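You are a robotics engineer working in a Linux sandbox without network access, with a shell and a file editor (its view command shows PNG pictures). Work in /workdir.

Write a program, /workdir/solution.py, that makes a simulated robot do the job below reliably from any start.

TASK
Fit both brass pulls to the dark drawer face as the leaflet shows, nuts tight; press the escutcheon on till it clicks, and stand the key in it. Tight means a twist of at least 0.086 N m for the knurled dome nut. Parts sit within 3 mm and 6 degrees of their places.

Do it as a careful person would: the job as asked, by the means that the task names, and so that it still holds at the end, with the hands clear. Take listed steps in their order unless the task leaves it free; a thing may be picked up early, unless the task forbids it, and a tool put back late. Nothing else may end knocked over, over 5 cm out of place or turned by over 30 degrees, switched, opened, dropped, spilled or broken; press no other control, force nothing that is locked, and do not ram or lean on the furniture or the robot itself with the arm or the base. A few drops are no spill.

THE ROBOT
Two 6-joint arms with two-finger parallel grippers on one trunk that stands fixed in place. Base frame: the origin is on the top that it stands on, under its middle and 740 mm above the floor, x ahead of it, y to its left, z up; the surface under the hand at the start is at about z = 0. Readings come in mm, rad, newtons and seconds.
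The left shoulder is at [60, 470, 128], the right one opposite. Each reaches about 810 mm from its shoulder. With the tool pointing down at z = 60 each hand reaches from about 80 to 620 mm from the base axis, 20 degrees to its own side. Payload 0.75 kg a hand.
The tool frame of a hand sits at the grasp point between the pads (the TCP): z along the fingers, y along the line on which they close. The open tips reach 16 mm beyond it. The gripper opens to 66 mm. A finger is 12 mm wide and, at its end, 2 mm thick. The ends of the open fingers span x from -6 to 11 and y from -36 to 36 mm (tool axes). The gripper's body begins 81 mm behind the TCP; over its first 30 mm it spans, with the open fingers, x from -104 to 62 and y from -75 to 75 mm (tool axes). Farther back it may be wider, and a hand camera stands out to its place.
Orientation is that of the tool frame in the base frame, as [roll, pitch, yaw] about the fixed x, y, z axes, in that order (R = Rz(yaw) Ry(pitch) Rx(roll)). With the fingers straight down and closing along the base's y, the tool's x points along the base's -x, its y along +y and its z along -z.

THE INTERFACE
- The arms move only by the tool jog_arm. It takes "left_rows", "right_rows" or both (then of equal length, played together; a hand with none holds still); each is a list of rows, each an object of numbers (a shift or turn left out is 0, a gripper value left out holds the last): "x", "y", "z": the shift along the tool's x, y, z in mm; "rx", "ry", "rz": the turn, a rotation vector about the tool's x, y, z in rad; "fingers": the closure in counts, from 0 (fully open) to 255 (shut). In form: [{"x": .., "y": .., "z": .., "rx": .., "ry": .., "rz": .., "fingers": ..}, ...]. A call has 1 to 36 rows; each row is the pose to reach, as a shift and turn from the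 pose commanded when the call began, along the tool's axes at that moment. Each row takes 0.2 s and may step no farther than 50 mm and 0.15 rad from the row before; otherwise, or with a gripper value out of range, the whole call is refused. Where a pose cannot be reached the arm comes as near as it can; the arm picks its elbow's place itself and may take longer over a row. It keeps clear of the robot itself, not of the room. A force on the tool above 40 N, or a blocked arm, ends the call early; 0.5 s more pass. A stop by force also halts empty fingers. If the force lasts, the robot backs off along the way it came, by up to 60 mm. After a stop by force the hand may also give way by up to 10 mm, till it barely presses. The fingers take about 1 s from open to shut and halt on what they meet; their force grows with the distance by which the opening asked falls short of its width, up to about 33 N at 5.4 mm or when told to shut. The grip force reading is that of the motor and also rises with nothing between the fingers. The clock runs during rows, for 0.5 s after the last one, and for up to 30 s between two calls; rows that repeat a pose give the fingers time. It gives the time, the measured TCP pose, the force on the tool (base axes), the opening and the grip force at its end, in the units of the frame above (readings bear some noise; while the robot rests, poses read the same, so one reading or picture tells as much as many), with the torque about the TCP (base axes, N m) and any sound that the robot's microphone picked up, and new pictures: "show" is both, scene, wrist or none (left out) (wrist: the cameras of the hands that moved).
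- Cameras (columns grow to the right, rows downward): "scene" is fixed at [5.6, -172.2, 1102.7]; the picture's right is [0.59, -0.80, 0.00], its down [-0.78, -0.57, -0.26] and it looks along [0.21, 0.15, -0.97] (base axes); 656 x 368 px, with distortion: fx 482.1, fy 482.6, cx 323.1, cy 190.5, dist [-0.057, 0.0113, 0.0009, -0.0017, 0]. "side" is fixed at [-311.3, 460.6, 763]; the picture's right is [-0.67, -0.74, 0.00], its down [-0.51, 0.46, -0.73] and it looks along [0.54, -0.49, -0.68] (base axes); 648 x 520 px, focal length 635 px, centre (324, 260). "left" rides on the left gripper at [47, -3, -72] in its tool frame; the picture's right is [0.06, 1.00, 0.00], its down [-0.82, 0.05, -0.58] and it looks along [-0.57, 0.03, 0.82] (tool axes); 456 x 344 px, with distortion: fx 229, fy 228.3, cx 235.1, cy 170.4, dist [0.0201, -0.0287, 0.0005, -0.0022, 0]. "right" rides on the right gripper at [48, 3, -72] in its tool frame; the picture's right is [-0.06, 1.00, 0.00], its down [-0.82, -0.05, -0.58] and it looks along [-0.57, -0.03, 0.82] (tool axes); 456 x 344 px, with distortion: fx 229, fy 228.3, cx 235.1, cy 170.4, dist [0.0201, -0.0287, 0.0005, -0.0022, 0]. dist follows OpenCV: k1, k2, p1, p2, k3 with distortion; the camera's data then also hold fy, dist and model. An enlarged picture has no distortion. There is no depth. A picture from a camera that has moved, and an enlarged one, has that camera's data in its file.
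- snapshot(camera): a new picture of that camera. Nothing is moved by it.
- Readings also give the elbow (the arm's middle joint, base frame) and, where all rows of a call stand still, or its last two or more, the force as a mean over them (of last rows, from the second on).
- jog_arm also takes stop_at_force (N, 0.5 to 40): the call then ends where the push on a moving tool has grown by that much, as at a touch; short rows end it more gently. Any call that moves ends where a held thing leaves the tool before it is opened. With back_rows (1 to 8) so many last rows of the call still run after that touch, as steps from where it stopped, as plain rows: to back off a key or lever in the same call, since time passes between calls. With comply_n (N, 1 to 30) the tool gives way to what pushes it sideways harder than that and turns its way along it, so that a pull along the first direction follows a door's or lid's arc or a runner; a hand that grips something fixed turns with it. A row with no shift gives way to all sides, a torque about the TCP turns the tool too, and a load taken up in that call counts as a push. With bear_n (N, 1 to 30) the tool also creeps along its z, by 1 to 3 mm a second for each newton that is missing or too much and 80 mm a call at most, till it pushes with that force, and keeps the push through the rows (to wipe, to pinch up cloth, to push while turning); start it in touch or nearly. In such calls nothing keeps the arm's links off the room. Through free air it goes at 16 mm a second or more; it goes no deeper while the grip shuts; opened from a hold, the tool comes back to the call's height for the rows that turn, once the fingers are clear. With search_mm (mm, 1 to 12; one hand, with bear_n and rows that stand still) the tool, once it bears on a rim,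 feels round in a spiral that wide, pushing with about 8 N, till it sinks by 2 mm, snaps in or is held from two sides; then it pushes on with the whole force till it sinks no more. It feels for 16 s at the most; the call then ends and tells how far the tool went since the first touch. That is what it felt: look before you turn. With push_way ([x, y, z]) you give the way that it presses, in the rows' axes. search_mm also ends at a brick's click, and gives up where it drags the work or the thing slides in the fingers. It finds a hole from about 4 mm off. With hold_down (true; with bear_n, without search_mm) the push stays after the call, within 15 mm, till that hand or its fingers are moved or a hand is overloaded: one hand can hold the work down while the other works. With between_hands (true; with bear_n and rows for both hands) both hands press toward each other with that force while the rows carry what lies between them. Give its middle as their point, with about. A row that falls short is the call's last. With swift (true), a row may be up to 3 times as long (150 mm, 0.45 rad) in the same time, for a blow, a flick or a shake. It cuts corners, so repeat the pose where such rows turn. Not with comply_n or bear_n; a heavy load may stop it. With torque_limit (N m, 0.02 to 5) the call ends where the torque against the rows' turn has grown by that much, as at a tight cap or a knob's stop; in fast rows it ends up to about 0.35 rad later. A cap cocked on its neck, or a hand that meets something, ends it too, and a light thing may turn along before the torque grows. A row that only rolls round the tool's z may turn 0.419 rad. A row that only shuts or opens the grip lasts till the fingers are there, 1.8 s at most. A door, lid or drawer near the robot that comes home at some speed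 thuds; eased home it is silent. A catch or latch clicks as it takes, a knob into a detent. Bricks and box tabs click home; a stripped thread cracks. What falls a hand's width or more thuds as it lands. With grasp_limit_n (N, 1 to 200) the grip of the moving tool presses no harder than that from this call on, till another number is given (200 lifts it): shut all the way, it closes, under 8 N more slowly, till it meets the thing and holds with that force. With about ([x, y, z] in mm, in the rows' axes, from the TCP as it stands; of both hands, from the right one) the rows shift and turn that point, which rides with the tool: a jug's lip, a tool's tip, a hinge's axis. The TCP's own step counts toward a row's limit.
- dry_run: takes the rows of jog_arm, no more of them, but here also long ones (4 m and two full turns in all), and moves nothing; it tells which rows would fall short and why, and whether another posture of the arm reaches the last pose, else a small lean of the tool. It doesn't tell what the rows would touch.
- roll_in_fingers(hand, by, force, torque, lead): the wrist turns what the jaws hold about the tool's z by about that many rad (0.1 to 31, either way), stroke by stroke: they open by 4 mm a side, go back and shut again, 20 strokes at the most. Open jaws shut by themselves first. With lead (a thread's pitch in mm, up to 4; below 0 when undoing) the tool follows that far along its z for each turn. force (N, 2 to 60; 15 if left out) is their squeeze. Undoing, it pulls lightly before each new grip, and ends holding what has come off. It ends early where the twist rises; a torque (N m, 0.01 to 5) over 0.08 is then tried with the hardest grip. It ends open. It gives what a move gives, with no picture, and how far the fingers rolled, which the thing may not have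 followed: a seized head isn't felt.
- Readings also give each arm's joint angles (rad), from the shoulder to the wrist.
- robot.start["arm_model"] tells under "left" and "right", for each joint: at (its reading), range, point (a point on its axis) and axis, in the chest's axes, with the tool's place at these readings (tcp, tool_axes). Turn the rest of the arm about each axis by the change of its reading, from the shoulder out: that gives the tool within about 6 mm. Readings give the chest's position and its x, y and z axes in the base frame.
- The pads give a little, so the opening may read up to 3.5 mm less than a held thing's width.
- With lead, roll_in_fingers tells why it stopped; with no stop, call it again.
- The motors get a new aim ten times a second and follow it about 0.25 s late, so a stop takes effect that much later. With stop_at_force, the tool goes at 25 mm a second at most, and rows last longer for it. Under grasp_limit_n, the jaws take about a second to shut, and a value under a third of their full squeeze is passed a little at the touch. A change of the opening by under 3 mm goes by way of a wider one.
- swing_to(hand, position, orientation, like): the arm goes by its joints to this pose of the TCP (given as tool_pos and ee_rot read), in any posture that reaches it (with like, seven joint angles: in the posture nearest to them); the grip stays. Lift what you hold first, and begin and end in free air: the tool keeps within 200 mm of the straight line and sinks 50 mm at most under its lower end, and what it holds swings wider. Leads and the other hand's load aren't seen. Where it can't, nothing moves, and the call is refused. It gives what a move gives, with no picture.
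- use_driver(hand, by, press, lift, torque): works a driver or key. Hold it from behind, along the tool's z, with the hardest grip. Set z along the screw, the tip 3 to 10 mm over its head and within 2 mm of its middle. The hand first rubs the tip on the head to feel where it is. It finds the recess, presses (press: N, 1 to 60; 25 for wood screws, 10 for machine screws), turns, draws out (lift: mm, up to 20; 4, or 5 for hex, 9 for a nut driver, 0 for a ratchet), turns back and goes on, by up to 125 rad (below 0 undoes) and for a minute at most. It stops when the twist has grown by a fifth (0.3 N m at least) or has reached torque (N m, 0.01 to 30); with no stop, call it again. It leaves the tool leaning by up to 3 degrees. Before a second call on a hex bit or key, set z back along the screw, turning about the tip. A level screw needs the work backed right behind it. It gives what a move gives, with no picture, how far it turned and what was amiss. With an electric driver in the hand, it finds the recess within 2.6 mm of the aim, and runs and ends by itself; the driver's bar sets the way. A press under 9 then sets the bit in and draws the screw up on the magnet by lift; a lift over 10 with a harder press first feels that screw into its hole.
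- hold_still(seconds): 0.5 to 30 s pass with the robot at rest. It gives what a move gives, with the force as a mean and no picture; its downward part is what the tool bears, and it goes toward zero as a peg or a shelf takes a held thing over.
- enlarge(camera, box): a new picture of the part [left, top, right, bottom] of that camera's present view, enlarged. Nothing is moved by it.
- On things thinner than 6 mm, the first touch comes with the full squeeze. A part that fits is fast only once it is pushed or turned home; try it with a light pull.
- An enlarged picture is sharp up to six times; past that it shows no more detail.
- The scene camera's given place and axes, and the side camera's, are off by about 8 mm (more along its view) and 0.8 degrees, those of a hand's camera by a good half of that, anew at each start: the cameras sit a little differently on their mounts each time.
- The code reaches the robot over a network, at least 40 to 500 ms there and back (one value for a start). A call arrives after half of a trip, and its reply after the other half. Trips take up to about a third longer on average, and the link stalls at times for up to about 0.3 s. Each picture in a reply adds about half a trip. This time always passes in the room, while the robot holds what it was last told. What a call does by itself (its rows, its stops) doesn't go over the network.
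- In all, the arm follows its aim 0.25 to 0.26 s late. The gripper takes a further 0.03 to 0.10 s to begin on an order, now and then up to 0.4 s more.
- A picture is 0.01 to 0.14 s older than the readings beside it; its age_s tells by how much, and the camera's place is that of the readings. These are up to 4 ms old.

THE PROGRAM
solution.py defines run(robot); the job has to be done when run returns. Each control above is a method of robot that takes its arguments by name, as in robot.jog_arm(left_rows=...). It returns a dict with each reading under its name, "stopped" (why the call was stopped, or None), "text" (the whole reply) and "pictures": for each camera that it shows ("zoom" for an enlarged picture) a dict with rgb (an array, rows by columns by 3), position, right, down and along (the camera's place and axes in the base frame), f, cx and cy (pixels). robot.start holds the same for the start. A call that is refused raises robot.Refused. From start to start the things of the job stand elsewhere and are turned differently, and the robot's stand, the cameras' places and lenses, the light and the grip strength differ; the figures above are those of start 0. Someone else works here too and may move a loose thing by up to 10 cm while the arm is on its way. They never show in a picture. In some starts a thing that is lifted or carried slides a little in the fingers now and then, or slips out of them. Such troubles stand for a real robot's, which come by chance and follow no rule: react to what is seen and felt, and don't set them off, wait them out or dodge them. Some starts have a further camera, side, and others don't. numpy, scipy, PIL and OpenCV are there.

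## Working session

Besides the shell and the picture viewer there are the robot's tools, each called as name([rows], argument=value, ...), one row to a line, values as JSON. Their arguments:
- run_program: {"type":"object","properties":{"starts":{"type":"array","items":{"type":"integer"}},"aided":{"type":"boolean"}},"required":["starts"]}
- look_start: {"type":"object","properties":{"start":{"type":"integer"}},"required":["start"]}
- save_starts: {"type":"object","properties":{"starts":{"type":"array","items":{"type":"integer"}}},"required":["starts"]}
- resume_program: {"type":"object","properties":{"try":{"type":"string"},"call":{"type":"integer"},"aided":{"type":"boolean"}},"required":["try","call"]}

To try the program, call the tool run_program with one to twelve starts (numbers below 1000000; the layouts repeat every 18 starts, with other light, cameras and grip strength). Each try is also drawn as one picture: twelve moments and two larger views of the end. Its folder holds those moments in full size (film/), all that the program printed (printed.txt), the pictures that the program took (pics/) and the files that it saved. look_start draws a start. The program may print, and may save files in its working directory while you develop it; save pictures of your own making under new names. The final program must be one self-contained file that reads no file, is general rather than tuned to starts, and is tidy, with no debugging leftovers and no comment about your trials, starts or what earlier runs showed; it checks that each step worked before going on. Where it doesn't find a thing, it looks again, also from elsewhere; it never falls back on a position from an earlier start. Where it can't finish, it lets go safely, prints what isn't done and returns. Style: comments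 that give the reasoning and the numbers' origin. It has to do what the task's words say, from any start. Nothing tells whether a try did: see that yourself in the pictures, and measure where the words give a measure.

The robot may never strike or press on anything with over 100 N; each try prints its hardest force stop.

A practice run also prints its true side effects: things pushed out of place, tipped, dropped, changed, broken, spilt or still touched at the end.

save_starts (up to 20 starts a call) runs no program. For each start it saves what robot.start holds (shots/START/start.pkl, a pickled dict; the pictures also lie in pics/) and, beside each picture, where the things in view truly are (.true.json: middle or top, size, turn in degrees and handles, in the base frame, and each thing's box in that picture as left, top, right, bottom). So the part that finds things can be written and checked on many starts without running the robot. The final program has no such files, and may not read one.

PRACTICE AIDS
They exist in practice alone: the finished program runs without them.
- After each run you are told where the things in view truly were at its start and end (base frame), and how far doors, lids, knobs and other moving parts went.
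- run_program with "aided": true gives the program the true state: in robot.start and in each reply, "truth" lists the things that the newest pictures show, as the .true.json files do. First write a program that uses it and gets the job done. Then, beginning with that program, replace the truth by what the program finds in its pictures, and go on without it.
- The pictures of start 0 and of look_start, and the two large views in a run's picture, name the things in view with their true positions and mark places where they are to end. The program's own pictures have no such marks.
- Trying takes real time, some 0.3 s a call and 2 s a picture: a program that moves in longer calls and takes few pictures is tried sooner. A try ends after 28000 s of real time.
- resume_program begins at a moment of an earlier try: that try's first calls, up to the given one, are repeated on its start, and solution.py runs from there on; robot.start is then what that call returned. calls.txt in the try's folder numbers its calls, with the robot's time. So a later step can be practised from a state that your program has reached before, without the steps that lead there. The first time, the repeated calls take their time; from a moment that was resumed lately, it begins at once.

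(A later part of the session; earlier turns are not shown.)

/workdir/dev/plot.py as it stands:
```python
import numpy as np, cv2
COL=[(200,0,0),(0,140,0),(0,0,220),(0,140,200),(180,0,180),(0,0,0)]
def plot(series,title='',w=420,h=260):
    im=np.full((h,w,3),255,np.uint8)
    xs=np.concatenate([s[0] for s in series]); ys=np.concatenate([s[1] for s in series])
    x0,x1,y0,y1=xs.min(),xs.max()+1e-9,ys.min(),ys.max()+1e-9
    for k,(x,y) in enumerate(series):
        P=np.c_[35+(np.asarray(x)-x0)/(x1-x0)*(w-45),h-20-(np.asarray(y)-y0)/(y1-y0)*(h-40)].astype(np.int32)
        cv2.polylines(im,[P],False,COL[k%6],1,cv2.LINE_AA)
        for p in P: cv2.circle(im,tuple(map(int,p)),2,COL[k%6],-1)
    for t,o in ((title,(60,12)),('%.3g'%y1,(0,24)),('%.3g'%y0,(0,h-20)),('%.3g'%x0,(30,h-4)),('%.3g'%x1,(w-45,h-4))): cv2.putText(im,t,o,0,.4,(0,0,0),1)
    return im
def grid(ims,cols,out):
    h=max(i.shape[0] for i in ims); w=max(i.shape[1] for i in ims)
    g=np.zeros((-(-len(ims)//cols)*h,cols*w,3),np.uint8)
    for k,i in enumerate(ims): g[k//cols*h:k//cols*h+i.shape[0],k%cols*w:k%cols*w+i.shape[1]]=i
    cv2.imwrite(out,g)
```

```bash
cd /workdir; cat src/80_job.py src/55_room.py
```

```text
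# ---------------------------------------------------------------- knowing the bench

# Poses for the survey, as for fanned(). Between them the two hands see the whole bench.
# They stay above anything on it, and the upper arm never leans back toward the wall.
SWEEP = [(15, 330, 240, 12), (8, 450, 235, 10), (40, 460, 235, 10), (68, 450, 225, 10),
         (58, 320, 240, 12), (75, 230, 260, 25), (96, 258, 255, 16), (0, 230, 260, 25)]
PARKED = (5, 300, 240, 10)
# Calibration views of the studs, as (wrist roll, tilt, distance). Most are close to the
# postures used in fitting; the tilted and far ones tell the joints' errors apart.
STUDIES = [(0, 0, 170), (0, 0.3, 230), (1.2, -0.25, 180), (1.2, 0, 170), (2.5, 0, 175), (1.6, 0.3, 260),
           (0, -0.3, 200), (-1.2, 0, 170), (-1.6, 0.3, 240), (-2.5, 0, 175)]


class Bench:
    """The two arms, the drawer face and the loose things, as far as they are known."""

    def __init__(self, robot):
        self.sounds = []        # all that the microphone has picked up, word by word
        self.arms = [Arm(robot, name, self.sounds) for name in ("left", "right")]
        self.room = Room(self.arms)
        self.face = None
        self.things = []
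        self.fitted = []        # (kind, pose) of the parts on the drawer face

    def park(self, arm):
        if length(arm.tool.p - fanned(arm, *PARKED).p) > 30:
            self.room.go(arm, fanned(arm, *PARKED), rest=0)

    def use(self, arm):
        """Only one arm is ever over the middle of the bench."""
        for other in self.arms:
            if other is not arm:
                self.park(other)
        return arm

    def refurnish(self):
        self.room.furnish([(thing.place, thing.radius, thing.height) for thing in self.things])

    def sweep(self, arm, shift=0.0):
        """The survey's pictures from one hand, with the headings shifted by some degrees."""
        views = []
        self.use(arm).grip(WIDEST)
        for heading, *rest in SWEEP:
            pose = fanned(arm, heading + shift, *rest)
            if self.room.admits(arm, pose):
                self.room.go(arm, pose)
                views.append(arm.look())
        return views

    def study(self, arm):
        """Wide and enlarged pictures of the studs that the arm can work on."""
        places = [self.face((x, 4, 10)) for x in (-105, 105)]
        places = [place for place in places if length((place - arm.shoulder)[:2]) < 610]
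        views = []
        self.use(arm)
        for n, (roll, tilt, distance) in enumerate(STUDIES):
            for place in np.roll(places, n, axis=0):
                heading = angle_about(UP, X_AXIS, place - arm.shoulder)
                pose = sighting_pose(arm, place, heading + roll, tilt, distance)
                if self.room.admits(arm, pose):
                    self.room.go(arm, pose)
                    views += [arm.look(), arm.look(place, 130)]
                    break
        return views

    def learn(self):
        """Surveys the bench, and calibrates both arms against the drawer face."""
        for arm in self.arms:
            arm.anchor()
            self.park(arm)
        survey = {arm: self.sweep(arm) for arm in self.arms}
        fingers = {arm: fit_mount(arm, survey[arm]) for arm in self.arms}
        for arm in self.arms:
            balance_colours(arm, survey[arm])
        everything = sum(survey.values(), [])
        self.face, _ = calibrate(self.arms, survey, fingers, rough_face(everything), [None])
        self.room.chart(everything, self.face)
        self.things = sightings(everything, self.room)
        self.refurnish()
        views = {arm: survey[arm] + self.study(arm) for arm in self.arms[::-1]}
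        self.face, misfit = calibrate(self.arms, views, fingers, self.face, [None, 6, 4, 3, 2])
        if misfit > 1:
            raise Trouble("the pictures of the drawer face do not agree with one another")
        self.room.chart(everything, self.face)
        self.take_stock(everything)
        self.room.open |= self.room.board       # from now on, a part might fall there

    def fixed_brass(self):
        """Points on the studs, the escutcheon's pins and the parts that are fitted."""
        pins = [KEYHOLE + (x, 0, z) for x in (-16, 16) for z in (1, PIN_HEIGHT)]
        return np.concatenate([self.face(np.r_[pins, *(STUDS + UP * z for z in range(2, 22, 3))])]
                              + [pose(kind.shape.cloud) for kind, pose in self.fitted])

    def known_brass(self):
        loose = [thing.pose(thing.kind.shape.cloud) for thing in self.things if thing.pose and thing.metal == "brass"]
        return np.concatenate([self.fixed_brass()] + loose)

    def screened(self, view):
        """The view with the known brass left out, as it would merge with that of a part beside it."""
        mask = np.zeros(view.hidden.shape, np.uint8)
        points = self.known_brass()
        for pixel, reach in zip(view.pixels(points), np.linalg.norm(points - view.camera.p, axis=1)):
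            cv2.circle(mask, np.int32(pixel).tolist(), int(3.8 * view.lens[0, 0] / reach) + 2, 1, -1)
        view.hidden = view.hidden | (mask > 0)
        return view

    def look(self, arm, point=None, size=0.0, metal="brass"):
        view = arm.look(point, size)
        return self.screened(view) if metal == "brass" else view

    def take_stock(self, views):
        self.things = []        # so that only the fixed brass is screened
        self.things = sightings([self.screened(view) for view in views], self.room)
        self.refurnish()
        # Gloves and stains can pass for steel, and would be given the tall key's berth.
        for thing in sorted(self.things, key=lambda thing: -thing.size):
            if thing.metal == "steel" and thing in self.things:
                if any(other.kind is KEY for other in self.things):
                    self.things.remove(thing)
                else:
                    self.examine(thing)
        self.refurnish()

    def survey(self):
        """Looks the whole bench over again, from other places than before."""
        shift = DICE.uniform(-8, 8)
        self.take_stock([view for arm in self.arms for view in self.sweep(arm, shift)])

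    def approach(self, thing, tilt):
        """Takes the nearest arm that can see the thing to one viewpoint; gives both."""
        for arm in sorted(self.arms, key=lambda arm: length(arm.shoulder - thing.place)):
            poses = viewpoints(self.room, arm, thing.place, thing.size, tilt)
            if poses:
                if self.use(arm).gap < WIDEST - 3:
                    arm.grip(WIDEST)
                self.room.go(arm, poses[0])
                return arm, poses[1]
        raise Trouble("neither arm can get a view of it")

    def sighted(self, view, thing, within):
        """The patches in a wide picture that are near a thing and not known as other things."""
        others = [other for other in self.things if other is not thing and not other.pose]
        return [seen for seen in sightings([view], self.room)
                if seen.metal == thing.metal and length(seen.place - thing.place) < within
                and not any(other.covers(seen) for other in others)]

    def examine(self, thing):
        """Finds out from close by what a thing is and how it lies, or else forgets it."""
        seen, part = thing, None
        for attempt, tilt in enumerate((0.25 if thing.metal == "steel" else 0.1, 0.4, -0.15)):
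            arm, second = self.approach(seen, tilt)
            expected, wide = seen.place, self.look(arm)
            seen = min(self.sighted(wide, thing, 130), default=None,      # it may have been moved by 10 cm
                       key=lambda seen: length(seen.place - thing.place) - seen.size / 2)
            if seen is None:
                if not thing.kind:
                    break
                seen = thing
            elif length(seen.place - expected) < 35:
                field = max(seen.size + 35, 70)
                views = [self.look(arm, seen.place, field)]
                self.room.go(arm, second)
                views.append(self.look(arm, seen.place, field))
                score, kind, pose = identify([kind for kind in HOLDS if seen.may_be(kind)], views, seen, self.face)
                # A neighbour's brass spoils some of a plate's outline, but nothing else fits the rest.
                if score > 0.7 - 0.08 * attempt * (kind is PLATE):
                    part = Thing.known(kind, oriented(kind, pose, views), views)
                    part.next = thing.next
                    break
        self.things = [other for other in self.things
                       if other is not thing and not (part and part.covers(other) and not other.pose)]
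        self.things += [part] if part else []
        # What is left of the patch beside the part is another one that touches it.
        rest = self.sighted(self.screened(wide), seen, seen.size / 2) if part and part.kind is not KEY else []
        self.things += rest
        self.refurnish()
        for other in rest:
            if other in self.things:
                self.examine(other)

    def find(self, kind):
        """A loose part of that kind, with its pose known.

        The one farthest to the side comes first: those in the middle, which either arm
        can take, are best kept for the seats that are left over."""
        for attempt in range(3):
            while True:
                likely = [thing for thing in self.things if thing.may_be(kind)]
                # A bail's thin wire may have shown in pieces only.
                likely = likely or [thing for thing in self.things if not thing.kind and thing.metal == kind.metal]
                if not likely:
                    break
                thing = max(likely, key=lambda thing: abs(thing.place[1]) + 1000 * thing.next)
                if thing.pose:
                    return thing
                self.examine(thing)
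            if attempt < 2:
                self.survey()
        raise Missing(f"no {kind.name} is to be found")


# ---------------------------------------------------------------- the room

def hand_points():
    """The gripper's body as the interface gives it, and its camera, in the tool frame."""
    xs, ys = np.linspace(-104, 62, 7), np.linspace(-75, 75, 7)
    return np.array([(x, y, -81) for x in xs for y in ys]
                    + [(x, y, -135) for x in xs[::2] for y in ys[::2]]
                    + [(64, y, -60) for y in (-21, 21)])


def finger_points(gap, heights=(0, 6, 12, 20, 30, 45, 65)):
    """Points on both fingers at some heights above their tips (see finger_rim)."""
    return np.array([(x, side * y, TIPS - h) for h in heights for side in (-1, 1)
                     for x in np.linspace(-1.8 - 0.355 * h, 8.2 + 0.187 * h, 3)
                     for y in (gap / 2, gap / 2 + 2 + 0.47 * h)])


HAND_POINTS = hand_points()
TALL = 2000.0


class Room:
    """What stands on the bench, as heights on a grid, and the ways round it.

    There are three maps. close is true to size, for the fingers at work. near has
    everything 8 mm broader, and the arm must keep out of it. wide has everything
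    22 mm broader, and the arm keeps out of it where it can."""

    CELL, LOW = 2.5, np.array([-300.0, -900.0])

    def __init__(self, arms):
        self.x, self.y = np.float32(np.mgrid[self.LOW[0]:850:self.CELL, self.LOW[1]:900:self.CELL])
        self.cells = np.stack([self.x, self.y, 0 * self.x], -1)
        # The camera mast at the origin, and the arms' feet. The robot itself keeps
        # a wider berth round those, as dry_run tells it.
        self.robot = np.max([self.disc((0, 0), 32, TALL), self.disc((0, 0), 50, 80)]
                            + [self.disc(arm.shoulder, radius, height) for arm in arms
                               for radius, height in ((102, 30), (70, 85), (48, 170))], axis=0)
        self.berth = np.max([self.disc(arm.shoulder, 90, 150) for arm in arms], axis=0)
        self.close, self.near = self.robot, self.spread(self.robot, 8)
        self.wide = self.spread(np.maximum(self.robot, self.berth), 22)
        self.spurned = []       # tool poses at which a grip has failed

    def disc(self, centre, radius, height):
        return np.float32(height) * (np.hypot(self.x - centre[0], self.y - centre[1]) < radius)

    def spread(self, heights, by):
        size = 2 * round(by / self.CELL) + 1
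        return cv2.dilate(np.float32(heights), cv2.getStructuringElement(cv2.MORPH_ELLIPSE, (size, size)))

    def at(self, grid, points):
        index = np.rint((np.asarray(points)[..., :2] - self.LOW) / self.CELL).astype(int)
        index = np.clip(index, 0, np.array(grid.shape) - 1)
        return grid[index[..., 0], index[..., 1]]

    def chart(self, views, face):
        """Maps the bench from the survey's pictures."""
        counts = np.zeros((2, 4) + self.x.shape, np.uint8)
        for view in views:
            paper = view.grey & (view.light > 0.7 * np.percentile(view.light, 80))
            layers = np.stack([np.ones_like(paper), view.bench, paper, view.brown], -1)
            for count, height in zip(counts, (0, TRAY_HEIGHT)):
                pixels = np.concatenate([view.pixels(strip + UP * height) for strip in np.array_split(self.cells, 10)])
                values, plain = view.sample(layers, pixels)
                count += np.moveaxis(values, -1, 0) * plain
        seen, bench, paper, _ = counts[0]
        # A tray is where the pictures show brown wood, and not the bench, at both heights.
        sighted, blue, _, brown = counts.sum(0)
        self.trays = np.zeros(self.x.shape)
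        for patch in patches(opened((blue < 0.2 * sighted) & (brown > 0.4 * sighted), 3), 800):
            cv2.fillConvexPoly(self.trays, cv2.convexHull(np.int32(patch)), TRAY_HEIGHT)
        x, y = np.moveaxis(face.inverse()(self.cells)[..., :2], -1, 0)
        # The bench stands in a corner: walls run along its right end and its back.
        walls = (x > 690 - 10) | (y > 430 - 10)
        self.bare = closed(bench > 0, 11) & ~walls & (self.robot == 0) & (self.x > -30) & (x > -670)
        board = (np.abs(x) < FACE_HALF[0] + 1) & (np.abs(y) < FACE_HALF[1] + 1)
        cleats = (np.abs(np.abs(x) - 130) < 20) & (np.abs(y) < 72)      # four blocks, 30 mm high, hold it
        self.board = board
        self.bare &= ~board & ~cleats
        self.leaflet = self.slope((bench == 0) & (paper > 0.4 * seen) & (y > 60) & ~walls)
        self.fixed = np.max([self.robot, TALL * walls, FACE_HEIGHT * board, 30.0 * cleats, self.leaflet]
                            + [self.disc(face(stud), 10, FACE_HEIGHT + 29) for stud in STUDS], axis=0)
        # Where a loose part may lie: on the bench or a tray, within reach.
        self.open = (self.fixed == 0) & (self.x > -30) & (self.x < 600) & (x > -670)
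        # Trays with their rests, and the things lying at the back, stay under 28 mm.
        self.low = 28.0 * ((bench == 0) & (seen > 0) & ~self.bare & (self.x > 100))

    def slope(self, paper):
        """The leaflet's heights: from its front edge it leans back at 54 degrees, up to 265 mm."""
        found = patches(opened(closed(paper, 9), 7), 2000)
        if not found:
            raise Trouble("the leaflet is not in view, so the way round it is unknown")
        mask = np.zeros(paper.shape, np.uint8)
        cv2.fillConvexPoly(mask, cv2.convexHull(np.int32(max(found, key=len))), 1)
        mask = grown(mask, 2)
        behind = np.cumsum(np.maximum.accumulate(mask, axis=0), axis=0) * self.CELL
        return np.minimum(behind * 1.38, 275) * (behind < 260)

    def furnish(self, loose):
        """Makes the maps; loose lists the (place, radius, height) of movable things."""
        self.close, heights, free = np.maximum(self.fixed, self.trays), np.maximum(self.fixed, self.low), self.bare
        for place, radius, height in loose:
            disc = self.disc(place, radius, height)
            heights, free = np.maximum(heights, disc), free & (disc == 0)
            if height > 70:
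                self.close = np.maximum(self.close, disc)
        self.near = self.spread(heights, 8)
        self.wide = self.spread(np.max([heights, self.berth, self.spread(self.leaflet, 15)], axis=0), 22)
        self.space = cv2.distanceTransform(free.astype(np.uint8), cv2.DIST_L2, 5) * self.CELL

    # -- how much room there is

    def margins(self, arm, q, fingers=True):
        """The arm's least height over the near and the wide map, in mm.

        It counts the hand's body, the forearm (100 mm thick) and, unless they are at
        work, the fingers with what they hold."""
        tool = arm.tool_at(q)
        plane = turn(UP * q[0])
        knuckle = arm.shoulder + plane @ (300 * np.sin(q[1]), 0, 300 * np.cos(q[1]))
        axis = np.linspace(knuckle, tool.p - HAND * tool.R[:, 2], 9)
        rim = np.c_[ring(0, 0, 30, 4), np.full(4, -50)] @ plane.T
        points = np.r_[tool(HAND_POINTS), (axis[:, None] + rim).reshape(-1, 3)]
        if fingers:
            points = np.r_[points, tool(np.r_[finger_points(arm.gap, (0, 30, 65)), arm.load])]
        return [float(np.min(points[:, 2] - self.at(grid, points))) for grid in (self.near, self.wide)]

    def admits(self, arm, pose):
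        """Whether the arm can stand at the pose with its fingers in free air."""
        return arm.reaches(pose) and self.margins(arm, arm.solve(pose))[1] > 8

    def squeeze(self, arm, tool, rise):
        """A cost for working at the pose and coming down to it from rise mm above;
        infinite if the arm does not reach or does not fit."""
        if not (arm.reaches(tool) and arm.reaches(tool.raised(rise))):
            return np.inf
        # Close to its foot, the arm leans farther back toward the wall as the hand rises.
        near, wide = np.min([self.margins(arm, arm.solve(tool.raised(height)), fingers=False)
                             for height in (0, rise + 20)], axis=0)
        # The wrist is 540 mm out when the elbow has 55 degrees left to straighten, and
        # 578 mm at 35 degrees. Any straighter, the arm cannot be steered finely.
        stretch = max(length(tool.p - HAND * tool.R[:, 2] - arm.shoulder) - 540, 0) / 38
        return np.inf if near < 5 or stretch > 1 else 3 * (wide < 5) + stretch + 0.1 * abs(arm.solve(tool)[5])

    def finger_squeeze(self, tool, gaps):
        """A cost for the fingers' nearness to fixed things, on the way down and as they shut."""
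        points = tool(np.concatenate([finger_points(gap) for gap in gaps]))
        heights = self.at(self.close, points[:, None] + np.c_[ring(0, 0, 3, 6), np.zeros(6)])
        inside = (points[:, 2:] < heights) & (heights > points[:, 2].min() + 4)     # not their floor
        return np.inf if inside.all(1).any() else 0.3 * inside.sum()

    def spurns(self, tool):
        """Whether the fingers would come down just as they have once failed to."""
        pads = [(3.2, -15, TIPS), (3.2, 15, TIPS)]
        return any(np.linalg.norm(tool(pads)[:, None] - other(pads), axis=2).min(1).max() < 3
                   and angle_between(tool.R[:, 2], other.R[:, 2]) < 0.12 for other in self.spurned)

    def in_sight(self, eye, points, grid):
        steps = np.linspace(points, np.broadcast_to(eye, np.shape(points)), 60)[1:]
        return np.all(steps[..., 2] > self.at(grid, steps), axis=0)

    # -- getting about

    def perch(self, arm, pose):
        """The pose raised as little as will put it in free air."""
        heights = np.arange(0, 100, 12)
        margins = np.array([self.margins(arm, np.clip(arm.solve(pose.raised(height)), LOWEST, HIGHEST))
                            for height in heights])
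        return pose.raised(heights[np.argmax(np.minimum(margins[:, 0], 18) + 100 * (margins[:, 1] > 18))])

    def go(self, arm, pose, rest=2):
        """Takes the arm to a pose: straight up into free air, across, and straight down."""
        start, end = self.perch(arm, arm.tool), self.perch(arm, pose)
        first, last = (np.clip(arm.solve(p), LOWEST, HIGHEST) for p in (start, end))
        least = min(8, self.margins(arm, first)[0], self.margins(arm, last)[0]) - 3
        routes = [[]] + [[aloft(arm, start, height, radii, heading), aloft(arm, end, height, radii, heading)]
                         for height in (0, 125, 175, 235) for radii in ((0, 900), (320, 500), (320, 380))
                         for heading in (2.0, 1.1)]
        best = np.inf, None
        for route in routes:
            path = [first]
            for point in route + [end]:
                path += arm.line(path[-1], point)
            near, wide = np.array([self.margins(arm, q) for q in path]).T
            cost = np.sum(wide < 12) + len(path) / 20
            if near.min() >= max(least, -20) and cost < best[0]:
                best = cost, route
                if wide.min() >= 12:
                    break
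        if best[1] is None:
            raise Trouble(f"there is no clear way for the {arm.name} arm")
        poses, before = [], arm.tool
        for point in [start] + best[1] + [end, pose]:
            if length(point.p - before.p) + 100 * length(turn_of(point.R @ before.R.T)) > 0.5:
                poses.append(point)
            before = point
        arm.move(*(poses or [pose]), rest=rest)


def aloft(arm, pose, height, radii, heading):
    """The pose at no less than that height, within the given distances of the shoulder,
    and swung no farther toward the other arm than the heading; 1.1 rad clears the mast."""
    out = (pose.p - arm.shoulder) * (1, 1, 0)
    swing = turn(UP * arm.side * max(-arm.side * angle_about(UP, X_AXIS, out) - heading, 0))
    place = arm.shoulder + swing @ unit(out) * np.clip(length(out), *radii)
    return Pose(swing @ pose.R, (*place[:2], max(pose.p[2], height)))


def hand_axes(yaw, tilt):
    """Fingers down, tipped toward the camera's side by tilt, then turned about the upright."""
    return turn(UP * yaw) @ turn(Y_AXIS * tilt) @ DOWN


def fanned(arm, heading, radius, height, tilt):
    """A pose in the arm's own plane; degrees, with the heading counted toward the other arm."""
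    yaw = -arm.side * np.radians(heading)
    place = arm.shoulder[:2] + radius * np.array([np.cos(yaw), np.sin(yaw)])
    return Pose(hand_axes(yaw, np.radians(tilt)), (*place, height))


def sighting_pose(arm, point, yaw, tilt, distance):
    """The tool's pose that shows a point just beyond the fingertips, 15 degrees off their line."""
    axes = hand_axes(yaw, tilt)
    return Pose(axes, point - axes @ (arm.mount.p + distance * np.array([-0.257, 0, 0.966])))


def viewpoints(room, arm, point, size, tilt_wanted=0.1):
    """Two poses 70 mm apart from which the arm sees a thing well, or None."""
    rim = point + np.c_[ring(0, 0, 0.4 * size, 8), np.zeros(8)]
    options = []
    for tilt, yaw, distance in product((0, 0.25, -0.25, 0.5, -0.5, 0.75), AROUND, (170, 215)):
        middle = sighting_pose(arm, point, yaw, tilt, distance)
        if arm.reaches(middle):
            poses = [middle @ Pose(p=Y_AXIS * side) for side in (-35, 35)]
            hidden = 1 - np.mean([room.in_sight(pose(arm.mount.p), rim, room.fixed) for pose in poses])
            options.append((2 * abs(tilt - tilt_wanted) + 0.1 * abs(arm.solve(middle)[5])
                            + 4 * hidden + distance / 100 + 0.2 * DICE.random(), poses))
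    for _, poses in sorted(options, key=lambda option: option[0]):
        if all(room.admits(arm, pose) for pose in poses):
            return sorted(poses, key=lambda pose: length(pose.p - arm.tool.p))
    return None
```

```bash
cd /workdir; cat src/50_arm.py
```

```text
# ---------------------------------------------------------------- the arm

# Link lengths from the robot's arm model; the upper arm is cranked by CRANK rad.
UPPER_ARM, FOREARM, HAND, CRANK = 305.9, 300.0, 199.8, 0.1959
# The model's joint ranges less 0.05 rad for offsets and lag, with the elbow up and short
# of straight, and the wrist bent downward. Joints are counted alike on both arms.
LOWEST = np.array([-3.0, -1.76, 0.5, -3.0, 0.15, -3.0])
HIGHEST = np.array([3.0, 1.17, 3.05, 3.0, 2.15, 3.0])
TIPS = 16.0             # the fingertips' z in the tool frame
WIDEST = 66.0


def forward(q):
    """The tool's pose as seen from the shoulder."""
    plane = turn(UP * q[0])
    upper, fore = q[1] + CRANK, q[1] + q[2]
    wrist = plane @ (UPPER_ARM * np.sin(upper) + FOREARM * np.sin(fore), 0,
                     UPPER_ARM * np.cos(upper) + FOREARM * np.cos(fore))
    axes = plane @ turn(Y_AXIS * fore) @ turn(UP * q[3]) @ turn(Y_AXIS * q[4]) @ turn(UP * q[5])
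    return Pose(axes, wrist + HAND * axes[:, 2])


def backward(pose):
    """The joints for such a pose; if it is too far, the arm points at it, all but straight."""
    wrist = pose.p - HAND * pose.R[:, 2]
    bend = np.arccos(np.clip((wrist @ wrist - UPPER_ARM ** 2 - FOREARM ** 2)
                             / (2 * UPPER_ARM * FOREARM), -1, np.cos(0.13)))
    upper = (np.arctan2(length(wrist[:2]), wrist[2])
             - np.arctan2(FOREARM * np.sin(bend), UPPER_ARM + FOREARM * np.cos(bend)))
    waist = np.arctan2(wrist[1], wrist[0])
    rest = (turn(UP * waist) @ turn(Y_AXIS * (upper + bend))).T @ pose.R
    return np.array([waist, upper - CRANK, bend + CRANK, np.arctan2(rest[1, 2], rest[0, 2]),
                     np.arccos(np.clip(rest[2, 2], -1, 1)), np.arctan2(rest[2, 1], -rest[2, 0])])


def lag(q, way):
    """By how much the soft joints rest beyond their command, when last moved that way.

    Weight makes shoulder and elbow sag, and friction holds every joint back; the
    figures are in rad, fitted to where the arm comes to rest in many postures."""
    shoulder = 0.016 * np.sin(q[1] + CRANK) + 0.010 * np.sin(q[1] + q[2])
    return (np.array([0, shoulder, 0.011 * np.sin(q[1] + q[2]), 0, 0, 0])
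            - way * np.array([0.0045, 0.0025 + 0.56 * abs(shoulder), 0.009, 0.002, 0.002, 0.006]))


def given_camera(picture):
    return Pose(orthonormal(np.c_[picture["right"], picture["down"], picture["along"]]), picture["position"])


def finger_rim(gap, side, height=30.0):
    """A finger's outline as the hand's camera sees it, in the tool frame.

    It runs down the inner far edge, along the 10 mm tip and up the outer near
    edge; the slopes were fitted to enlarged pictures of the fingers."""
    y = gap / 2
    return np.array([(-1.8 - 0.355 * height, y + 0.096 * height, TIPS - height),
                     (-1.8, y, TIPS), (8.2, y, TIPS), (8.2, y + 1.5, TIPS),
                     (8.2 + 0.187 * height, y + 1.5 + 0.47 * height, TIPS - height)]) * (1, side, 1)


class Arm:
    """One arm: where it truly is, and how to get it to a pose in spite of its soft joints."""

    def __init__(self, robot, name, sounds):
        self.robot, self.name, self.sounds = robot, name, sounds
        start = robot.start
        self.shoulder = np.add(start["chest position"], start["arm_model"][name]["point"][1])
        self.side = np.sign(self.shoulder[1])
        self.offsets = np.zeros(6)          # true joint angles less those read
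        self.base = Pose(p=self.shoulder)   # where the shoulder truly is
        self.learned = np.zeros((2, 6))     # further lag, moving backward and forward
        self.bias = np.zeros(3)             # of the position reading, against the pictures' data
        self.balance = np.ones(3)           # gains that undo the camera's colour cast
        self.frictions = [0.12]             # what the wrist's roll has read when turning freely, in N m
        self.load = np.zeros((0, 3))        # points of what it holds, in the tool frame
        self.read(start)
        self.aim = self.q - lag(self.q, 0)  # the joints' command
        # Where the readings put the camera on the hand (the place is their mean over
        # many turns of the wrist), and where it truly sits.
        picture = start["pictures"][name]
        self.given_mount = Pose(self.tool.R.T @ given_camera(picture).R, (47.5, -2.85 * self.side, -71.7))
        self.mount = self.given_mount
        self.whole = View(picture, None)    # for its lens

    # -- where it is

    def read(self, reply):
        """The pose reads finer than the joints do, so the joints are taken from it."""
        self.reply = reply
        axes = Rotation.from_euler("xyz", reply[self.name + "_ee_rot"]).as_matrix()
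        self.q = backward(Pose(axes, reply[self.name + "_tool_pos"] + self.bias - self.shoulder))
        self.gap = reply[self.name + "_finger_gap"]
        self.twist = reply[self.name + "_torque"][2]

    def ask(self, control, **arguments):
        """Calls one of the robot's controls, and notes the sounds that it reports."""
        try:
            reply = control(**arguments)
        except self.robot.Refused as refusal:
            raise Trouble(f"the {self.name} arm refused a call: {refusal}") from refusal
        self.sounds += re.findall(r"\w+", " ".join(re.findall(r"^heard:(.*)", reply["text"], re.MULTILINE)))
        return reply

    def tool_at(self, q):
        return self.base @ forward(q + self.offsets)

    @property
    def tool(self):
        return self.tool_at(self.q)

    def solve(self, pose):
        q = backward(self.base.inverse() @ pose) - self.offsets
        q[5] = wrap(q[5])
        return q

    def over(self, pose, point):
        """How much higher a point (tool axes) is than the pose would have it."""
        return float(self.tool(point)[2] - pose(point)[2])

    def reaches(self, pose):
        q = self.solve(pose)
        return bool(np.all((q > LOWEST) & (q < HIGHEST)))

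    # -- what it sees

    def look(self, point=None, size=0.0):
        """A picture from the hand; given a point, enlarged to about size mm round it."""
        if point is None:
            picture = self.ask(self.robot.snapshot, camera=self.name)["pictures"][self.name]
        else:
            local = self.tool.inverse()(point)
            half = self.whole.lens[0, 0] * size / length(local - self.mount.p) / 2
            half = np.clip(half / self.whole.size[1], 1 / 12, 1 / 2) * self.whole.size
            centre = np.clip(self.whole.pixels(local, self.mount), half, self.whole.size - half)
            box = np.r_[centre - half, centre + half].tolist()
            picture = self.ask(self.robot.enlarge, camera=self.name, box=box)["pictures"]["zoom"]
        # The picture's own data are later and steadier than the last reading.
        tool = given_camera(picture) @ self.given_mount.inverse()
        self.bias += 0.25 * np.clip(tool.p - self.reply[self.name + "_tool_pos"] - self.bias, -1, 1)
        self.q = backward(tool.moved(-self.shoulder))
        view = View(picture, self.tool @ self.mount, self.q, self.balance)
        self.hide_fingers(view, self.gap)
        return view

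    def hide_fingers(self, view, gap):
        """Marks the pixels behind the fingers and their carriages."""
        mask = np.zeros(view.hidden.shape, np.uint8)
        for side in (-1, 1):
            rim = np.r_[finger_rim(gap, side, 75)[:-1], finger_rim(gap, side, 46)[-1:]]
            rim = np.r_[rim, rim[[-1, 0]] + (0, 90 * side, 0)]
            rim = np.concatenate([np.linspace(a, b, 8) for a, b in zip(rim, np.roll(rim, -1, 0))])
            cv2.fillPoly(mask, [np.int32(np.rint(view.pixels(rim, self.mount)))], 1)
        view.hidden = grown(mask, 1 + view.zoom)

    # -- how it moves

    def jog(self, rows, aim, may_stop=(), **options):
        """Plays rows that end at the joint command aim, and tells whether they were stopped.
        That is trouble, unless the reason has one of the words in may_stop."""
        self.read(self.ask(self.robot.jog_arm, **{self.name + "_rows": rows}, **options))
        stopped = self.reply["stopped"]
        # After a stop the robot holds the measured pose, making up for the sag itself.
        self.aim = self.q - lag(self.q, 0) if stopped else aim
        if stopped and not any(words in stopped for words in may_stop):
            raise Trouble(f"the {self.name} arm stopped: {stopped}")
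        return bool(stopped)

    def row(self, aim):
        """A joint command as a row, which counts from the pose commanded before."""
        step = forward(self.aim).inverse() @ forward(aim)
        return dict(zip(("x", "y", "z", "rx", "ry", "rz"), np.r_[step.p, turn_of(step.R)].tolist()))

    def send(self, aims, **fingers):
        """Plays joint commands, in as few calls as will hold them."""
        while len(aims):
            rows = []
            for aim in aims[:36]:
                rows.append(self.row(aim) | fingers)
                if length([rows[-1][axis] for axis in ("rx", "ry", "rz")]) > 2.9:
                    break       # beyond half a turn the vector flips
            self.jog(rows, aims[len(rows) - 1])
            aims = aims[len(rows):]

    def is_allowed(self, pose):
        """Whether the robot lets the hand go there. It keeps it up to 200 mm from its own foot."""
        out = (pose.p - self.shoulder) * (1, 1, 0)
        if length(out) > 215:
            return True
        # The dry run keeps quiet about a pose that is missed by up to 4 mm.
        q = self.solve(pose.moved(-4 * unit(out)))
        rows = [self.row(aim) for aim in np.linspace(self.aim, q - lag(q, 0), 5)[1:]]
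        verdict = self.ask(self.robot.dry_run, **{self.name + "_rows": rows})
        return str(len(rows)) not in verdict.get(self.name + " hand would fall short", "").split("(")[0]

    def roll(self, angle, step=0.4, **options):
        """Turns the last joint alone; positive is clockwise with the fingers down."""
        rows = [{"rz": float(a)} for a in np.linspace(0, angle, int(np.ceil(abs(angle) / step)) + 1)[1:]]
        return self.jog(rows + rows[-1:], self.aim + angle * np.eye(6)[5], **options)

    def aim_for(self, q, way):
        """The command that brings the joints to q, each moving its way (-1, 0 or 1)."""
        return q - lag(q, way) - ((1 - way) * self.learned[0] + (1 + way) * self.learned[1]) / 2

    def follow(self, path, rest=2, learn=False):
        """Moves through joint angles; a joint that need not move is left unloaded.

        The arm needs about a second to come to rest, so rest rows repeat the end.
        With learn, what it then still lacks is added to later commands."""
        aims, before = [self.aim], self.q
        for q in path:
            way = np.sign(q - before) * (np.abs(q - before) > 0.0004)
            aim = self.aim_for(q, way)
            step = forward(aims[-1]).inverse() @ forward(aim)
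            # A row may go 50 mm and 0.15 rad.
            parts = int(max(length(step.p) / 46, length(turn_of(step.R)) / 0.14,
                            np.abs(aim - aims[-1]).max() / 0.2)) + 1
            aims.extend(np.linspace(aims[-1], aim, parts + 1)[1:])
            before = q
        self.send(aims[1:] + aims[-1:] * rest)
        if learn:
            self.learned += 0.5 * np.clip(self.q - before, -0.008, 0.008) * (way == [[-1], [1]])
            self.learned = np.clip(self.learned, -0.015, 0.015)

    def line(self, start, pose, step=36.0):
        """Joint angles from joints start to the pose, eased at both ends.

        The tool keeps evenly to its height and to its distance from the shoulder, so
        it neither dips on the way nor cuts in close to the arm's own foot."""
        end = np.clip(self.solve(pose), LOWEST, HIGHEST)
        ends = [self.tool_at(q).p - self.shoulder for q in (start, end)]
        first, last = (np.array([length(p[:2]), np.arctan2(p[1], p[0]), p[2]]) for p in ends)
        turns = np.abs(end - start)
        rows = max(length(ends[1] - ends[0]) / step,
                   (turns[0] + turns[3:].max()) / 0.13 if turns[3:].max() > 0.3 else 0)
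        speeds = np.minimum(np.arange(1, int(rows) + 2 + (rows > 1)), 2.0)
        speeds = np.minimum(speeds, speeds[::-1])
        path = []
        for part in np.cumsum(speeds) / speeds.sum():
            # Turning as the joints would keeps the wrist's roll within its range.
            even = start + (end - start) * part
            radius, heading, height = first + (last - first) * part
            place = self.shoulder + (radius * np.cos(heading), radius * np.sin(heading), height)
            q = self.solve(Pose(self.tool_at(even).R, place))
            path.append(np.clip(even + wrap(q - even), LOWEST, HIGHEST))
        return path

    def path_through(self, poses, step=36.0):
        path = [self.q]
        for pose in poses:
            path += self.line(path[-1], pose, step)
        return path[1:]

    def move(self, *poses, step=36.0, rest=2):
        self.follow(self.path_through(poses, step), rest)

    def anchor(self):
        """Makes the command known exactly, by giving one afresh. Only in free air."""
        aim = self.aim_for(self.q, np.zeros(6))
        pose = forward(aim).moved(self.shoulder)
        self.read(self.ask(self.robot.swing_to, hand=self.name, position=pose.p.tolist(),
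                           orientation=Rotation.from_matrix(pose.R).as_euler("xyz").tolist(),
                           like=list(self.reply[self.name + "_joint angles"])))
        self.aim = aim

    def levers(self, q, point):
        """How a point that rides with the tool moves with each of the three big joints."""
        here = self.tool_at(q)(point)
        return np.array([(self.tool_at(q + 1e-4 * e)(point) - here) / 1e-4 for e in np.eye(6)[:3]]).T

    def lifted(self, q, point, height):
        """The joints q with the shoulder alone turned so that a point rises by that height."""
        q, wanted = q.copy(), self.tool_at(q)(point)[2] + height
        for _ in range(2):
            q[1] += (wanted - self.tool_at(q)(point)[2]) / self.levers(q, point)[2, 1]
        return q

    def poised(self, pose, point, height):
        """The pose from which the shoulder alone lowers a point by that height to the given pose."""
        return self.tool_at(self.lifted(self.solve(pose), point, height))

    def pinned(self, pose, point, slack):
        """Joints that put a point (tool axes) where the pose has it.

        The wrist joints stick and then jump by 0.008 rad, or 1.6 mm at the fingers. Those
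        within slack (rad) stay as they are, and the big joints make up for them."""
        q = self.solve(pose)
        q[3:] = np.where(np.abs(q - self.q)[3:] < slack, self.q[3:], q[3:])
        for _ in range(2):
            q[:3] += np.linalg.solve(self.levers(q, point), pose(point) - self.tool_at(q)(point))
        return q

    def settle(self, pose, point, above, within=0.5):
        """Holds a point above where the pose has it, so that the shoulder alone, in
        lowering it, takes it there to within so many mm.

        The joints move in jerks, so each try lands afresh, about a millimetre off.
        What counts as near enough therefore grows from try to try."""
        window = np.clip(0.6 * above, 1.5, 2.5)
        for allowed in within + 0.08 * np.arange(16):
            goal = self.lifted(self.pinned(pose, point, 0.024 * allowed), point, above)
            height = self.over(pose, point)
            miss = length(self.tool_at(self.lifted(self.q, point, -height))(point) - pose(point))
            if miss < allowed and abs(height - above) < window and np.all(goal[3:] == self.q[3:]):
                return
            # A joint that is good enough is left alone.
            levers = self.levers(goal, point)
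            sideways = np.linalg.norm(levers[:2] - np.outer(levers[:2, 1], levers[2]) / levers[2, 1], axis=0)
            for joint in (0, 2):
                if abs(goal - self.q)[joint] * sideways[joint] < 0.65 * allowed:
                    goal[joint] = self.q[joint]
            if abs((goal - self.q)[1] * levers[2, 1]) < window - 0.8 and abs(height - above) < window:
                goal[1] = self.q[1]
            self.follow([goal], rest=3, learn=True)
        raise Trouble(f"the {self.name} arm does not come to rest where it should")

    def sink(self, depth, point, further=False):
        """Lowers a point by the shoulder alone. What it meets holds it back at little force.

        Going further, the other joints keep their commands, as each new one shakes them."""
        path = np.linspace(self.q, self.lifted(self.q, point, -depth), 2 + int(abs(depth) / 3))[1:]
        if further:
            shoulder = np.eye(6)[1]
            aims = [np.where(shoulder, self.aim_for(q, shoulder * np.sign(depth)), self.aim) for q in path]
            self.send(aims + aims[-1:] * 2)
        else:
            self.follow(path)

    def lower(self, pose, point, push=0.0):
        """Sinks a point to the pose and push mm beyond, unless something holds it up.
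        Gives the height that it has left.

        At 450 mm from the shoulder the arm yields about 1 mm to the newton, and less by
        the square nearer in. It goes by stages, none of which can press with over 15 N."""
        stage = np.clip(15 * (self.levers(self.q, point)[2, 1] / 450) ** 2, 3, 20)
        further = False
        while True:
            height = self.over(pose, point)
            depth = min(height + push, stage)
            self.sink(depth, point, further)
            if depth < stage or height - self.over(pose, point) < 0.4 * depth:
                return self.over(pose, point)
            further = True

    def relax(self):
        """Takes off the push that the soft joints keep up against what the tool touches."""
        self.follow([self.q], rest=0)

    def grip(self, gap):
        """Opens or shuts the fingers to about that gap; the counts are from trials in air."""
        counts = np.interp(gap, (0, 9.9, 21.9, 34.8, 50.7, WIDEST), (255, 215, 170, 120, 60, 0))
        self.send([self.aim] * 2, fingers=int(counts))
```

```bash
cd /workdir; ls runs | tail -20; grep -n "SLID\|RESCUE\|TROUBLE\|!!" runs/027_start5/log.txt | cut -c1-260 | head -50
```

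```text
024_start34
024_start35
025_start37
025_start38
025_start39
025_start40
025_start41
025_start42
025_start44
025_start45
025_start46
025_start49
025_start51
026_start3
026_start5
026_start8
027_start10
027_start15
027_start5
027_start8
11:[114 168] RESCUE 0 nut [ 53.  70. -29.] t0 30 4.5
22:[130 203] RESCUE ok
49:[187 295] SLID in nut from [ 80. -68. -31.] t0 to [103. -55. -30.] t1
52:[187 295] RESCUE 0 nut [103. -55. -30.] t1 0 99.0
53:[207 331] TROUBLE the right arm does not come to rest where it should
59:[216 345] RESCUE 1 nut [103. -55. -30.] t0 0 99.0
60:[221 362]    !! ['stops so far: 1, the hardest at 40 N', 'stopped in row 3 (right hand): the force on the tool passed its limit at 40 N (the readings are from after the stop); the commanded pose is now the measured one']
61:[221 362] TROUBLE the right arm stopped: stopped in row 3 (right hand): the force on the tool passed its limit at 40 N (the readings are from after the stop); the commanded pose is now the measured one
67:[230 376] RESCUE 2 nut [103. -55. -30.] t0 0 99.0
68:[250 414] TROUBLE the right arm does not come to rest where it should
78:[272 459] RESCUE 3 nut [103. -55. -30.] t0 0 99.0
79:[277 475]    !! ['stops so far: 2, the hardest at 40 N', 'stopped in row 3 (right hand): the force on the tool passed its limit at 40 N (the readings are from after the stop); the commanded pose is now the measured one']
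80:[277 475] TROUBLE the right arm stopped: stopped in row 3 (right hand): the force on the tool passed its limit at 40 N (the readings are from after the stop); the commanded pose is now the measured one
86:[286 488] RESCUE 4 nut [103. -55. -29.] t0 0 99.0
87:[306 527] TROUBLE the right arm does not come to rest where it should
95:[320 546] RESCUE 5 nut [103. -55. -30.] t0 0 99.0
96:[340 586] TROUBLE the right arm does not come to rest where it should
```

```bash
cd /workdir; cat dev/t47.py; cat dev/t31.py | head -40; cat dev/lib.py | head -60; cat dev/vv.py
```

```text
# feasibility of grips round the board
from t31 import *
import time
name=sys.argv[1]; D=stream('/workdir/runs/%s/data.pkl'%name); n=[d['n'] for d in D if d['tag']=='check'][0]
D,b=restored(name,n); r=Run(name); V=[r.view(k) for k in r.V if k<=r.learned_at][:16]; b.room.chart(V,b.face); b.things=[]; b.refurnish(); room=b.room
def feasible(kind,pose):
    th=Thing.known(kind,pose); b.things=[]
    if ways_to_take(room,b.arms,th,square_grips): return 's'
    if ways_to_take(room,b.arms,th,tipped_grips): return 't'
    w=ways_to_take(room,b.arms,th,cramped_grips)
    if w: return str(min(9,int(min(x[0] for x in w)/3)))
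    try: sliding_plan(room,b.arms,kind,pose); return '+'
    except Trouble: return '#'
rng=np.random.default_rng(0); t0=time.time()
for kind,lying in [(dict(c=COLLAR,n=NUT)[a[0]],len(a)>1) for a in sys.argv[2].split(',')]:
    print(name,kind.name,'lying'*lying)
    for y in [78,69,60.5,-60.5]:
        row=''
        for x in np.arange(0,177,8):
            p=b.face((x,y,-36)); rad=8.5 if kind is COLLAR else 7
            if room.at(room.fixed,p+np.c_[ring(0,0,rad-1.2,12),np.zeros(12)]).max()>0: row+=' '; continue
            R=turn(UP*rng.uniform(0,6.3))@turn(X_AXIS*np.pi/2*lying); pose=placed(R,kind.middle,p); pose=pose.raised(room.at(room.trays,p)-kind.lowest(pose))
            row+=feasible(kind,pose)
        print('%4d'%y,row,flush=True)
print('%.0fs'%(time.time()-t0))
from lib import *
exec(open('/workdir/dev/harness.py').read().split('_follow = Arm.follow')[0]); exec(open('/workdir/dev/job.py').read().split('RESUME=None')[0])
def restored(name,n):
    D=stream('/workdir/runs/%s/data.pkl'%name); REC[0]=Fake(None); T=lambda t:[d for d in D if d['tag']==t]
    c=[d for d in T('check') if d['n']==n][-1]; return D,restore(c['blob'],T('room')[-1]['blob'])
import os,sys,glob,pickle,warnings; sys.path.insert(0,'/workdir/dev')
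for _f in sorted(glob.glob('/workdir/src/*.py')): exec(compile(open(_f).read(),_f,'exec'))
from plot import plot,grid
np.set_printoptions(precision=2,suppress=True,linewidth=170)
def show(v,pts=(),lines=(),txt='',k=1):
    im=np.clip(v.rgb,0,255).astype(np.uint8)[:,:,::-1].copy()
    im[v.hidden]=im[v.hidden]//2+np.uint8([40,0,0])
    if k!=1: im=cv2.resize(im,None,fx=k,fy=k,interpolation=cv2.INTER_CUBIC)
    C=[(0,255,0),(255,0,255),(255,255,0),(0,0,255)]
    for n,P in enumerate(pts):
        for p in np.asarray(P).reshape(-1,2): cv2.circle(im,tuple(np.int32((p*k+(k-1)/2)*16).tolist()),10,C[n%4],-1,cv2.LINE_AA,4)
    for P in lines: cv2.polylines(im,[np.int32((np.asarray(P)*k+(k-1)/2)*16)],False,(0,0,255),1,cv2.LINE_AA,4)
    cv2.putText(im,txt,(3,14),0,.45,(0,255,0),1); return im
def stream(f):
    out=[]
    with open(f,'rb') as h:
        while True:
            try: out.append(pickle.load(h))
            except EOFError: return out
def unpack(r):
    r=dict(r)
    if r.get('pictures'): r['pictures']={k:dict(p,rgb=cv2.imdecode(p['rgb'],1)) for k,p in r['pictures'].items()}
    return r
class Fake:
    def __init__(s,start): s.start=start
def shot(n): return pickle.load(open('/workdir/shots/%d/start.pkl'%n,'rb'))
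def load_views(run,CAMQ=True):
    R=stream('/workdir/runs/%s/rec.pkl'%run); D=stream('/workdir/runs/%s/data.pkl'%run); st=unpack(R[0][2])
    arms=[Arm(Fake(st),h,[]) for h in('left','right')]; out={a:[] for a in arms}
    for d in D:
        if d['tag']=='view':
            a=arms[d['arm']=='right']; p=list(unpack(R[d['n']][2])['pictures'].values())[0]
            if CAMQ:
                M=Pose(turn((-.4902,-.4612,1.4594) if a.side>0 else (-.4696,-.4979,1.5742)),(47.47,-a.side*2.85,-71.7))
                d['q']=backward((Pose(orthonormal(np.c_[p['right'],p['down'],p['along']]),p['position'])@M.inverse()).moved(-a.shoulder))
            v=View(p,a.tool_at(d['q'])@a.mount,d['q']); v.what=d['what']; a.hide_fingers(v,66); out[a].append(v)
    return arms,out
def calibrated(s):
    arms,V=load_views('008_start%d'%s); A,R,p=pickle.load(open('/workdir/v/cal%d.pkl'%s,'rb'))
    for a,(o,r,mR,mp) in zip(arms,A):
        a.offsets,a.rise,a.mount=o,r,Pose(mR,mp)
        for v in V[a]: v.camera=a.tool_at(v.joints)@a.mount; a.hide_fingers(v,66)
    return arms,V,Pose(R,p)
class Run:
    """A recorded try: its views with the cameras they had, and the calibrated state."""
    def __init__(s,name):
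        s.name=name; s.R=sum((stream(f) for f in sorted(glob.glob('/workdir/runs/%s/rec*.pkl'%name))),[]); s.D=stream('/workdir/runs/%s/data.pkl'%name)
        s.start=unpack(s.R[0][2]); s.n=int(name.split('start')[1]); s.V={d['n']:d for d in s.D if d['tag']=='view'}
        st=[d for d in s.D if d['tag']=='state']
        if st:
            st=st[0]
            if os.path.exists('/workdir/v/st_%s.pkl'%name): st=pickle.load(open('/workdir/v/st_%s.pkl'%name,'rb'))
            s.face=Pose(*st['face']); s.learned_at=st['n']
            if 'left' not in (s.start.get('pictures') or {}): s.start=unpack(stream(sorted(glob.glob('/workdir/runs/*_start%d/rec.pkl'%s.n))[0])[0][2]) if s.n>19 else shot(s.n)
            s.arms=[Arm(Fake(s.start),h,[]) for h in('left','right')]
            for a,(o,r,R,p,b,bias,l,g) in zip(s.arms,st['arms']): a.offsets,a.base,a.mount,a.balance=o,(Pose(*r) if isinstance(r,tuple) else Pose(p=a.shoulder+UP*r)),Pose(R,p),b
    def view(s,n):
        d=s.V[n]; a=s.arms[d['arm']=='right']; p=list(unpack(s.R[n][2])['pictures'].values())[0]
        v=View(p,a.tool_at(d['q'])@a.mount,d['q'],a.balance); a.hide_fingers(v,d['gap']); v.arm=a; v.n=n; return v
    def tagged(s,tag): return [d for d in s.D if d['tag']==tag]
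# vv.py RUN:a-b+RUN:n [cols] [k]: the recorded views in those call ranges
import sys; sys.path.insert(0,'dev')
from lib import *
from fits import outline,K
ims=[]; k=float(sys.argv[3]) if len(sys.argv)>3 else 1
for item in sys.argv[1].split('+'):
    name,ns=item.split(':'); r=Run(name)
    for rg in ns.split(','):
        a,b=(list(map(int,rg.split('-')))*2)[:2]
        for n in sorted(r.V):
            if a<=n<=b:
                v=r.view(n); f=[d for d in r.tagged('fit') if n in d['views'] and d['kind']]
                pts=[outline(K[f[-1]['kind']],Pose(f[-1]['R'],f[-1]['p']),v)] if f else []
                ims.append(show(v,pts,txt='%s %d %s'%(name,n,'%s %.2f'%(f[-1]['who'],f[-1]['score']) if f else ''),k=k))
grid(ims,int(sys.argv[2]) if len(sys.argv)>2 else 3,'v/o.png')
```

```bash
cd /workdir; sed -n 45,100p runs/027_start5/log.txt | cut -c1-200; sed -n 186,225p runs/027_start5/calls.txt | cut -c1-220
```

```text
[179 286]  sighted [210. -90.   8.] 15 -> 215,-96/14
[182 288]  identify ['col', 'nut'] [216. -96.  10.] -> 0.55 nut [217.4 -97.   -0.3] y0 t0
[184 293]  sighted [210. -90.   8.] 15 -> 214,-95/18
[187 295]  identify ['col', 'nut'] [214. -95.  10.] -> 0.96 nut [217.2 -97.2  -1.5] y0 t1
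[187 295] SLID in nut from [ 80. -68. -31.] t0 to [103. -55. -30.] t1
[187 295]   ways tipped_grips 0 best 99.0
[187 295]   ways cramped_grips 0 best 99.0
[187 295] RESCUE 0 nut [103. -55. -30.] t1 0 99.0
[207 331] TROUBLE the right arm does not come to rest where it should
[207 331] CHECK free_hands
[213 343]  sighted [217. -97.   8.] 15 -> 216,-95/15
[216 345]  identify ['col', 'nut'] [216. -96.  10.] -> 0.82 nut [217.1 -97.2  -0.9] y-0 t0
[216 345]   ways tipped_grips 0 best 99.0
[216 345]   ways cramped_grips 0 best 99.0
[216 345] RESCUE 1 nut [103. -55. -30.] t0 0 99.0
[221 362]    !! ['stops so far: 1, the hardest at 40 N', 'stopped in row 3 (right hand): the force on the tool passed its limit at 40 N (the readings are from after the stop); the commanded pose is no
[221 362] TROUBLE the right arm stopped: stopped in row 3 (right hand): the force on the tool passed its limit at 40 N (the readings are from after the stop); the commanded pose is now the measured on
[221 362] CHECK free_hands
[227 373]  sighted [217. -97.   8.] 15 -> 215,-97/16
[230 376]  identify ['col', 'nut'] [216. -97.  10.] -> 0.80 nut [217.3 -97.1  -0.9] y-0 t0
[230 376]   ways tipped_grips 0 best 99.0
[230 376]   ways cramped_grips 0 best 99.0
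[230 376] RESCUE 2 nut [103. -55. -30.] t0 0 99.0
[250 414] TROUBLE the right arm does not come to rest where it should
[250 414] CHECK free_hands
[257 428]  sighted [217. -97.   8.] 15 -> 215,-96/14
[260 430]  identify ['col', 'nut'] [215. -97.  10.] -> 0.67 nut [217.2 -97.3  -1.7] y-0 t1
[263 444]  sighted [217. -97.   8.] 15 -> 215,-96/14
[266 446]  identify ['col', 'nut'] [215. -97.  10.] -> 0.64 nut [217.2 -96.7  -1.7] y0 t0
[269 457]  sighted [217. -97.   8.] 15 -> 214,-96/18
[272 459]  identify ['col', 'nut'] [214. -97.  10.] -> 0.93 nut [216.9 -97.1  -0.7] y0 t0
[272 459]   ways tipped_grips 0 best 99.0
[272 459]   ways cramped_grips 0 best 99.0
[272 459] RESCUE 3 nut [103. -55. -30.] t0 0 99.0
[277 475]    !! ['stops so far: 2, the hardest at 40 N', 'stopped in row 3 (right hand): the force on the tool passed its limit at 40 N (the readings are from after the stop); the commanded pose is no
[277 475] TROUBLE the right arm stopped: stopped in row 3 (right hand): the force on the tool passed its limit at 40 N (the readings are from after the stop); the commanded pose is now the measured on
[277 475] CHECK free_hands
[283 486]  sighted [217. -97.   9.] 15 -> 215,-96/15
[286 488]  identify ['col', 'nut'] [216. -97.  10.] -> 0.77 nut [217.1 -96.9   0. ] y0 t0
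[286 488]   ways tipped_grips 0 best 99.0
[286 488]   ways cramped_grips 0 best 99.0
[286 488] RESCUE 4 nut [103. -55. -29.] t0 0 99.0
[306 527] TROUBLE the right arm does not come to rest where it should
[306 527] CHECK free_hands
[312 537]  sighted [217. -97.   9.] 15 -> 215,-96/15
[315 539]  identify ['col', 'nut'] [215. -96.  10.] -> 0.64 nut [217.3 -97.   -0.8] y0 t0
[317 544]  sighted [217. -97.   9.] 15 -> 216,-95/16
[320 546]  identify ['col', 'nut'] [216. -95.  10.] -> 0.84 nut [217.2 -97.   -0.7] y0 t0
[320 546]   ways tipped_grips 0 best 99.0
[320 546]   ways cramped_grips 0 best 99.0
[320 546] RESCUE 5 nut [103. -55. -30.] t0 0 99.0
[340 586] TROUBLE the right arm does not come to rest where it should
[340 586] CHECK free_hands
[346 596]  sighted [217. -97.   9.] 15 -> 215,-96/15
[349 598]  identify ['col', 'nut'] [216. -97.  10.] -> 0.79 nut [217.3 -97.3  -0.8] y-0 t0
[349 598] corner busy
186 295.4 s jog_arm
187 295.5 s enlarge
188 301.5 s jog_arm
189 305.5 s jog_arm
190 306.4 s swing_to
191 308.4 s jog_arm
192 309.8 s jog_arm
193 311.2 s jog_arm
194 312.6 s jog_arm
195 314.1 s jog_arm
196 315.5 s jog_arm
197 316.9 s jog_arm
198 318.3 s jog_arm
199 319.7 s jog_arm
200 321.1 s jog_arm
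201 322.6 s jog_arm
202 324.0 s jog_arm
203 325.4 s jog_arm
204 326.8 s jog_arm
205 328.2 s jog_arm
206 329.6 s jog_arm
207 331.0 s jog_arm
208 331.9 s swing_to
209 333.5 s jog_arm
210 334.3 s swing_to
211 336.2 s jog_arm
212 343.2 s jog_arm
213 343.3 s snapshot
214 343.6 s enlarge
215 345.4 s jog_arm
216 345.5 s enlarge
217 352.0 s jog_arm
218 358.6 s jog_arm
219 359.4 s swing_to
220 361.2 s jog_arm
221 362.4 s jog_arm
222 363.2 s swing_to
223 364.6 s jog_arm
224 365.5 s swing_to
225 367.3 s jog_arm
```

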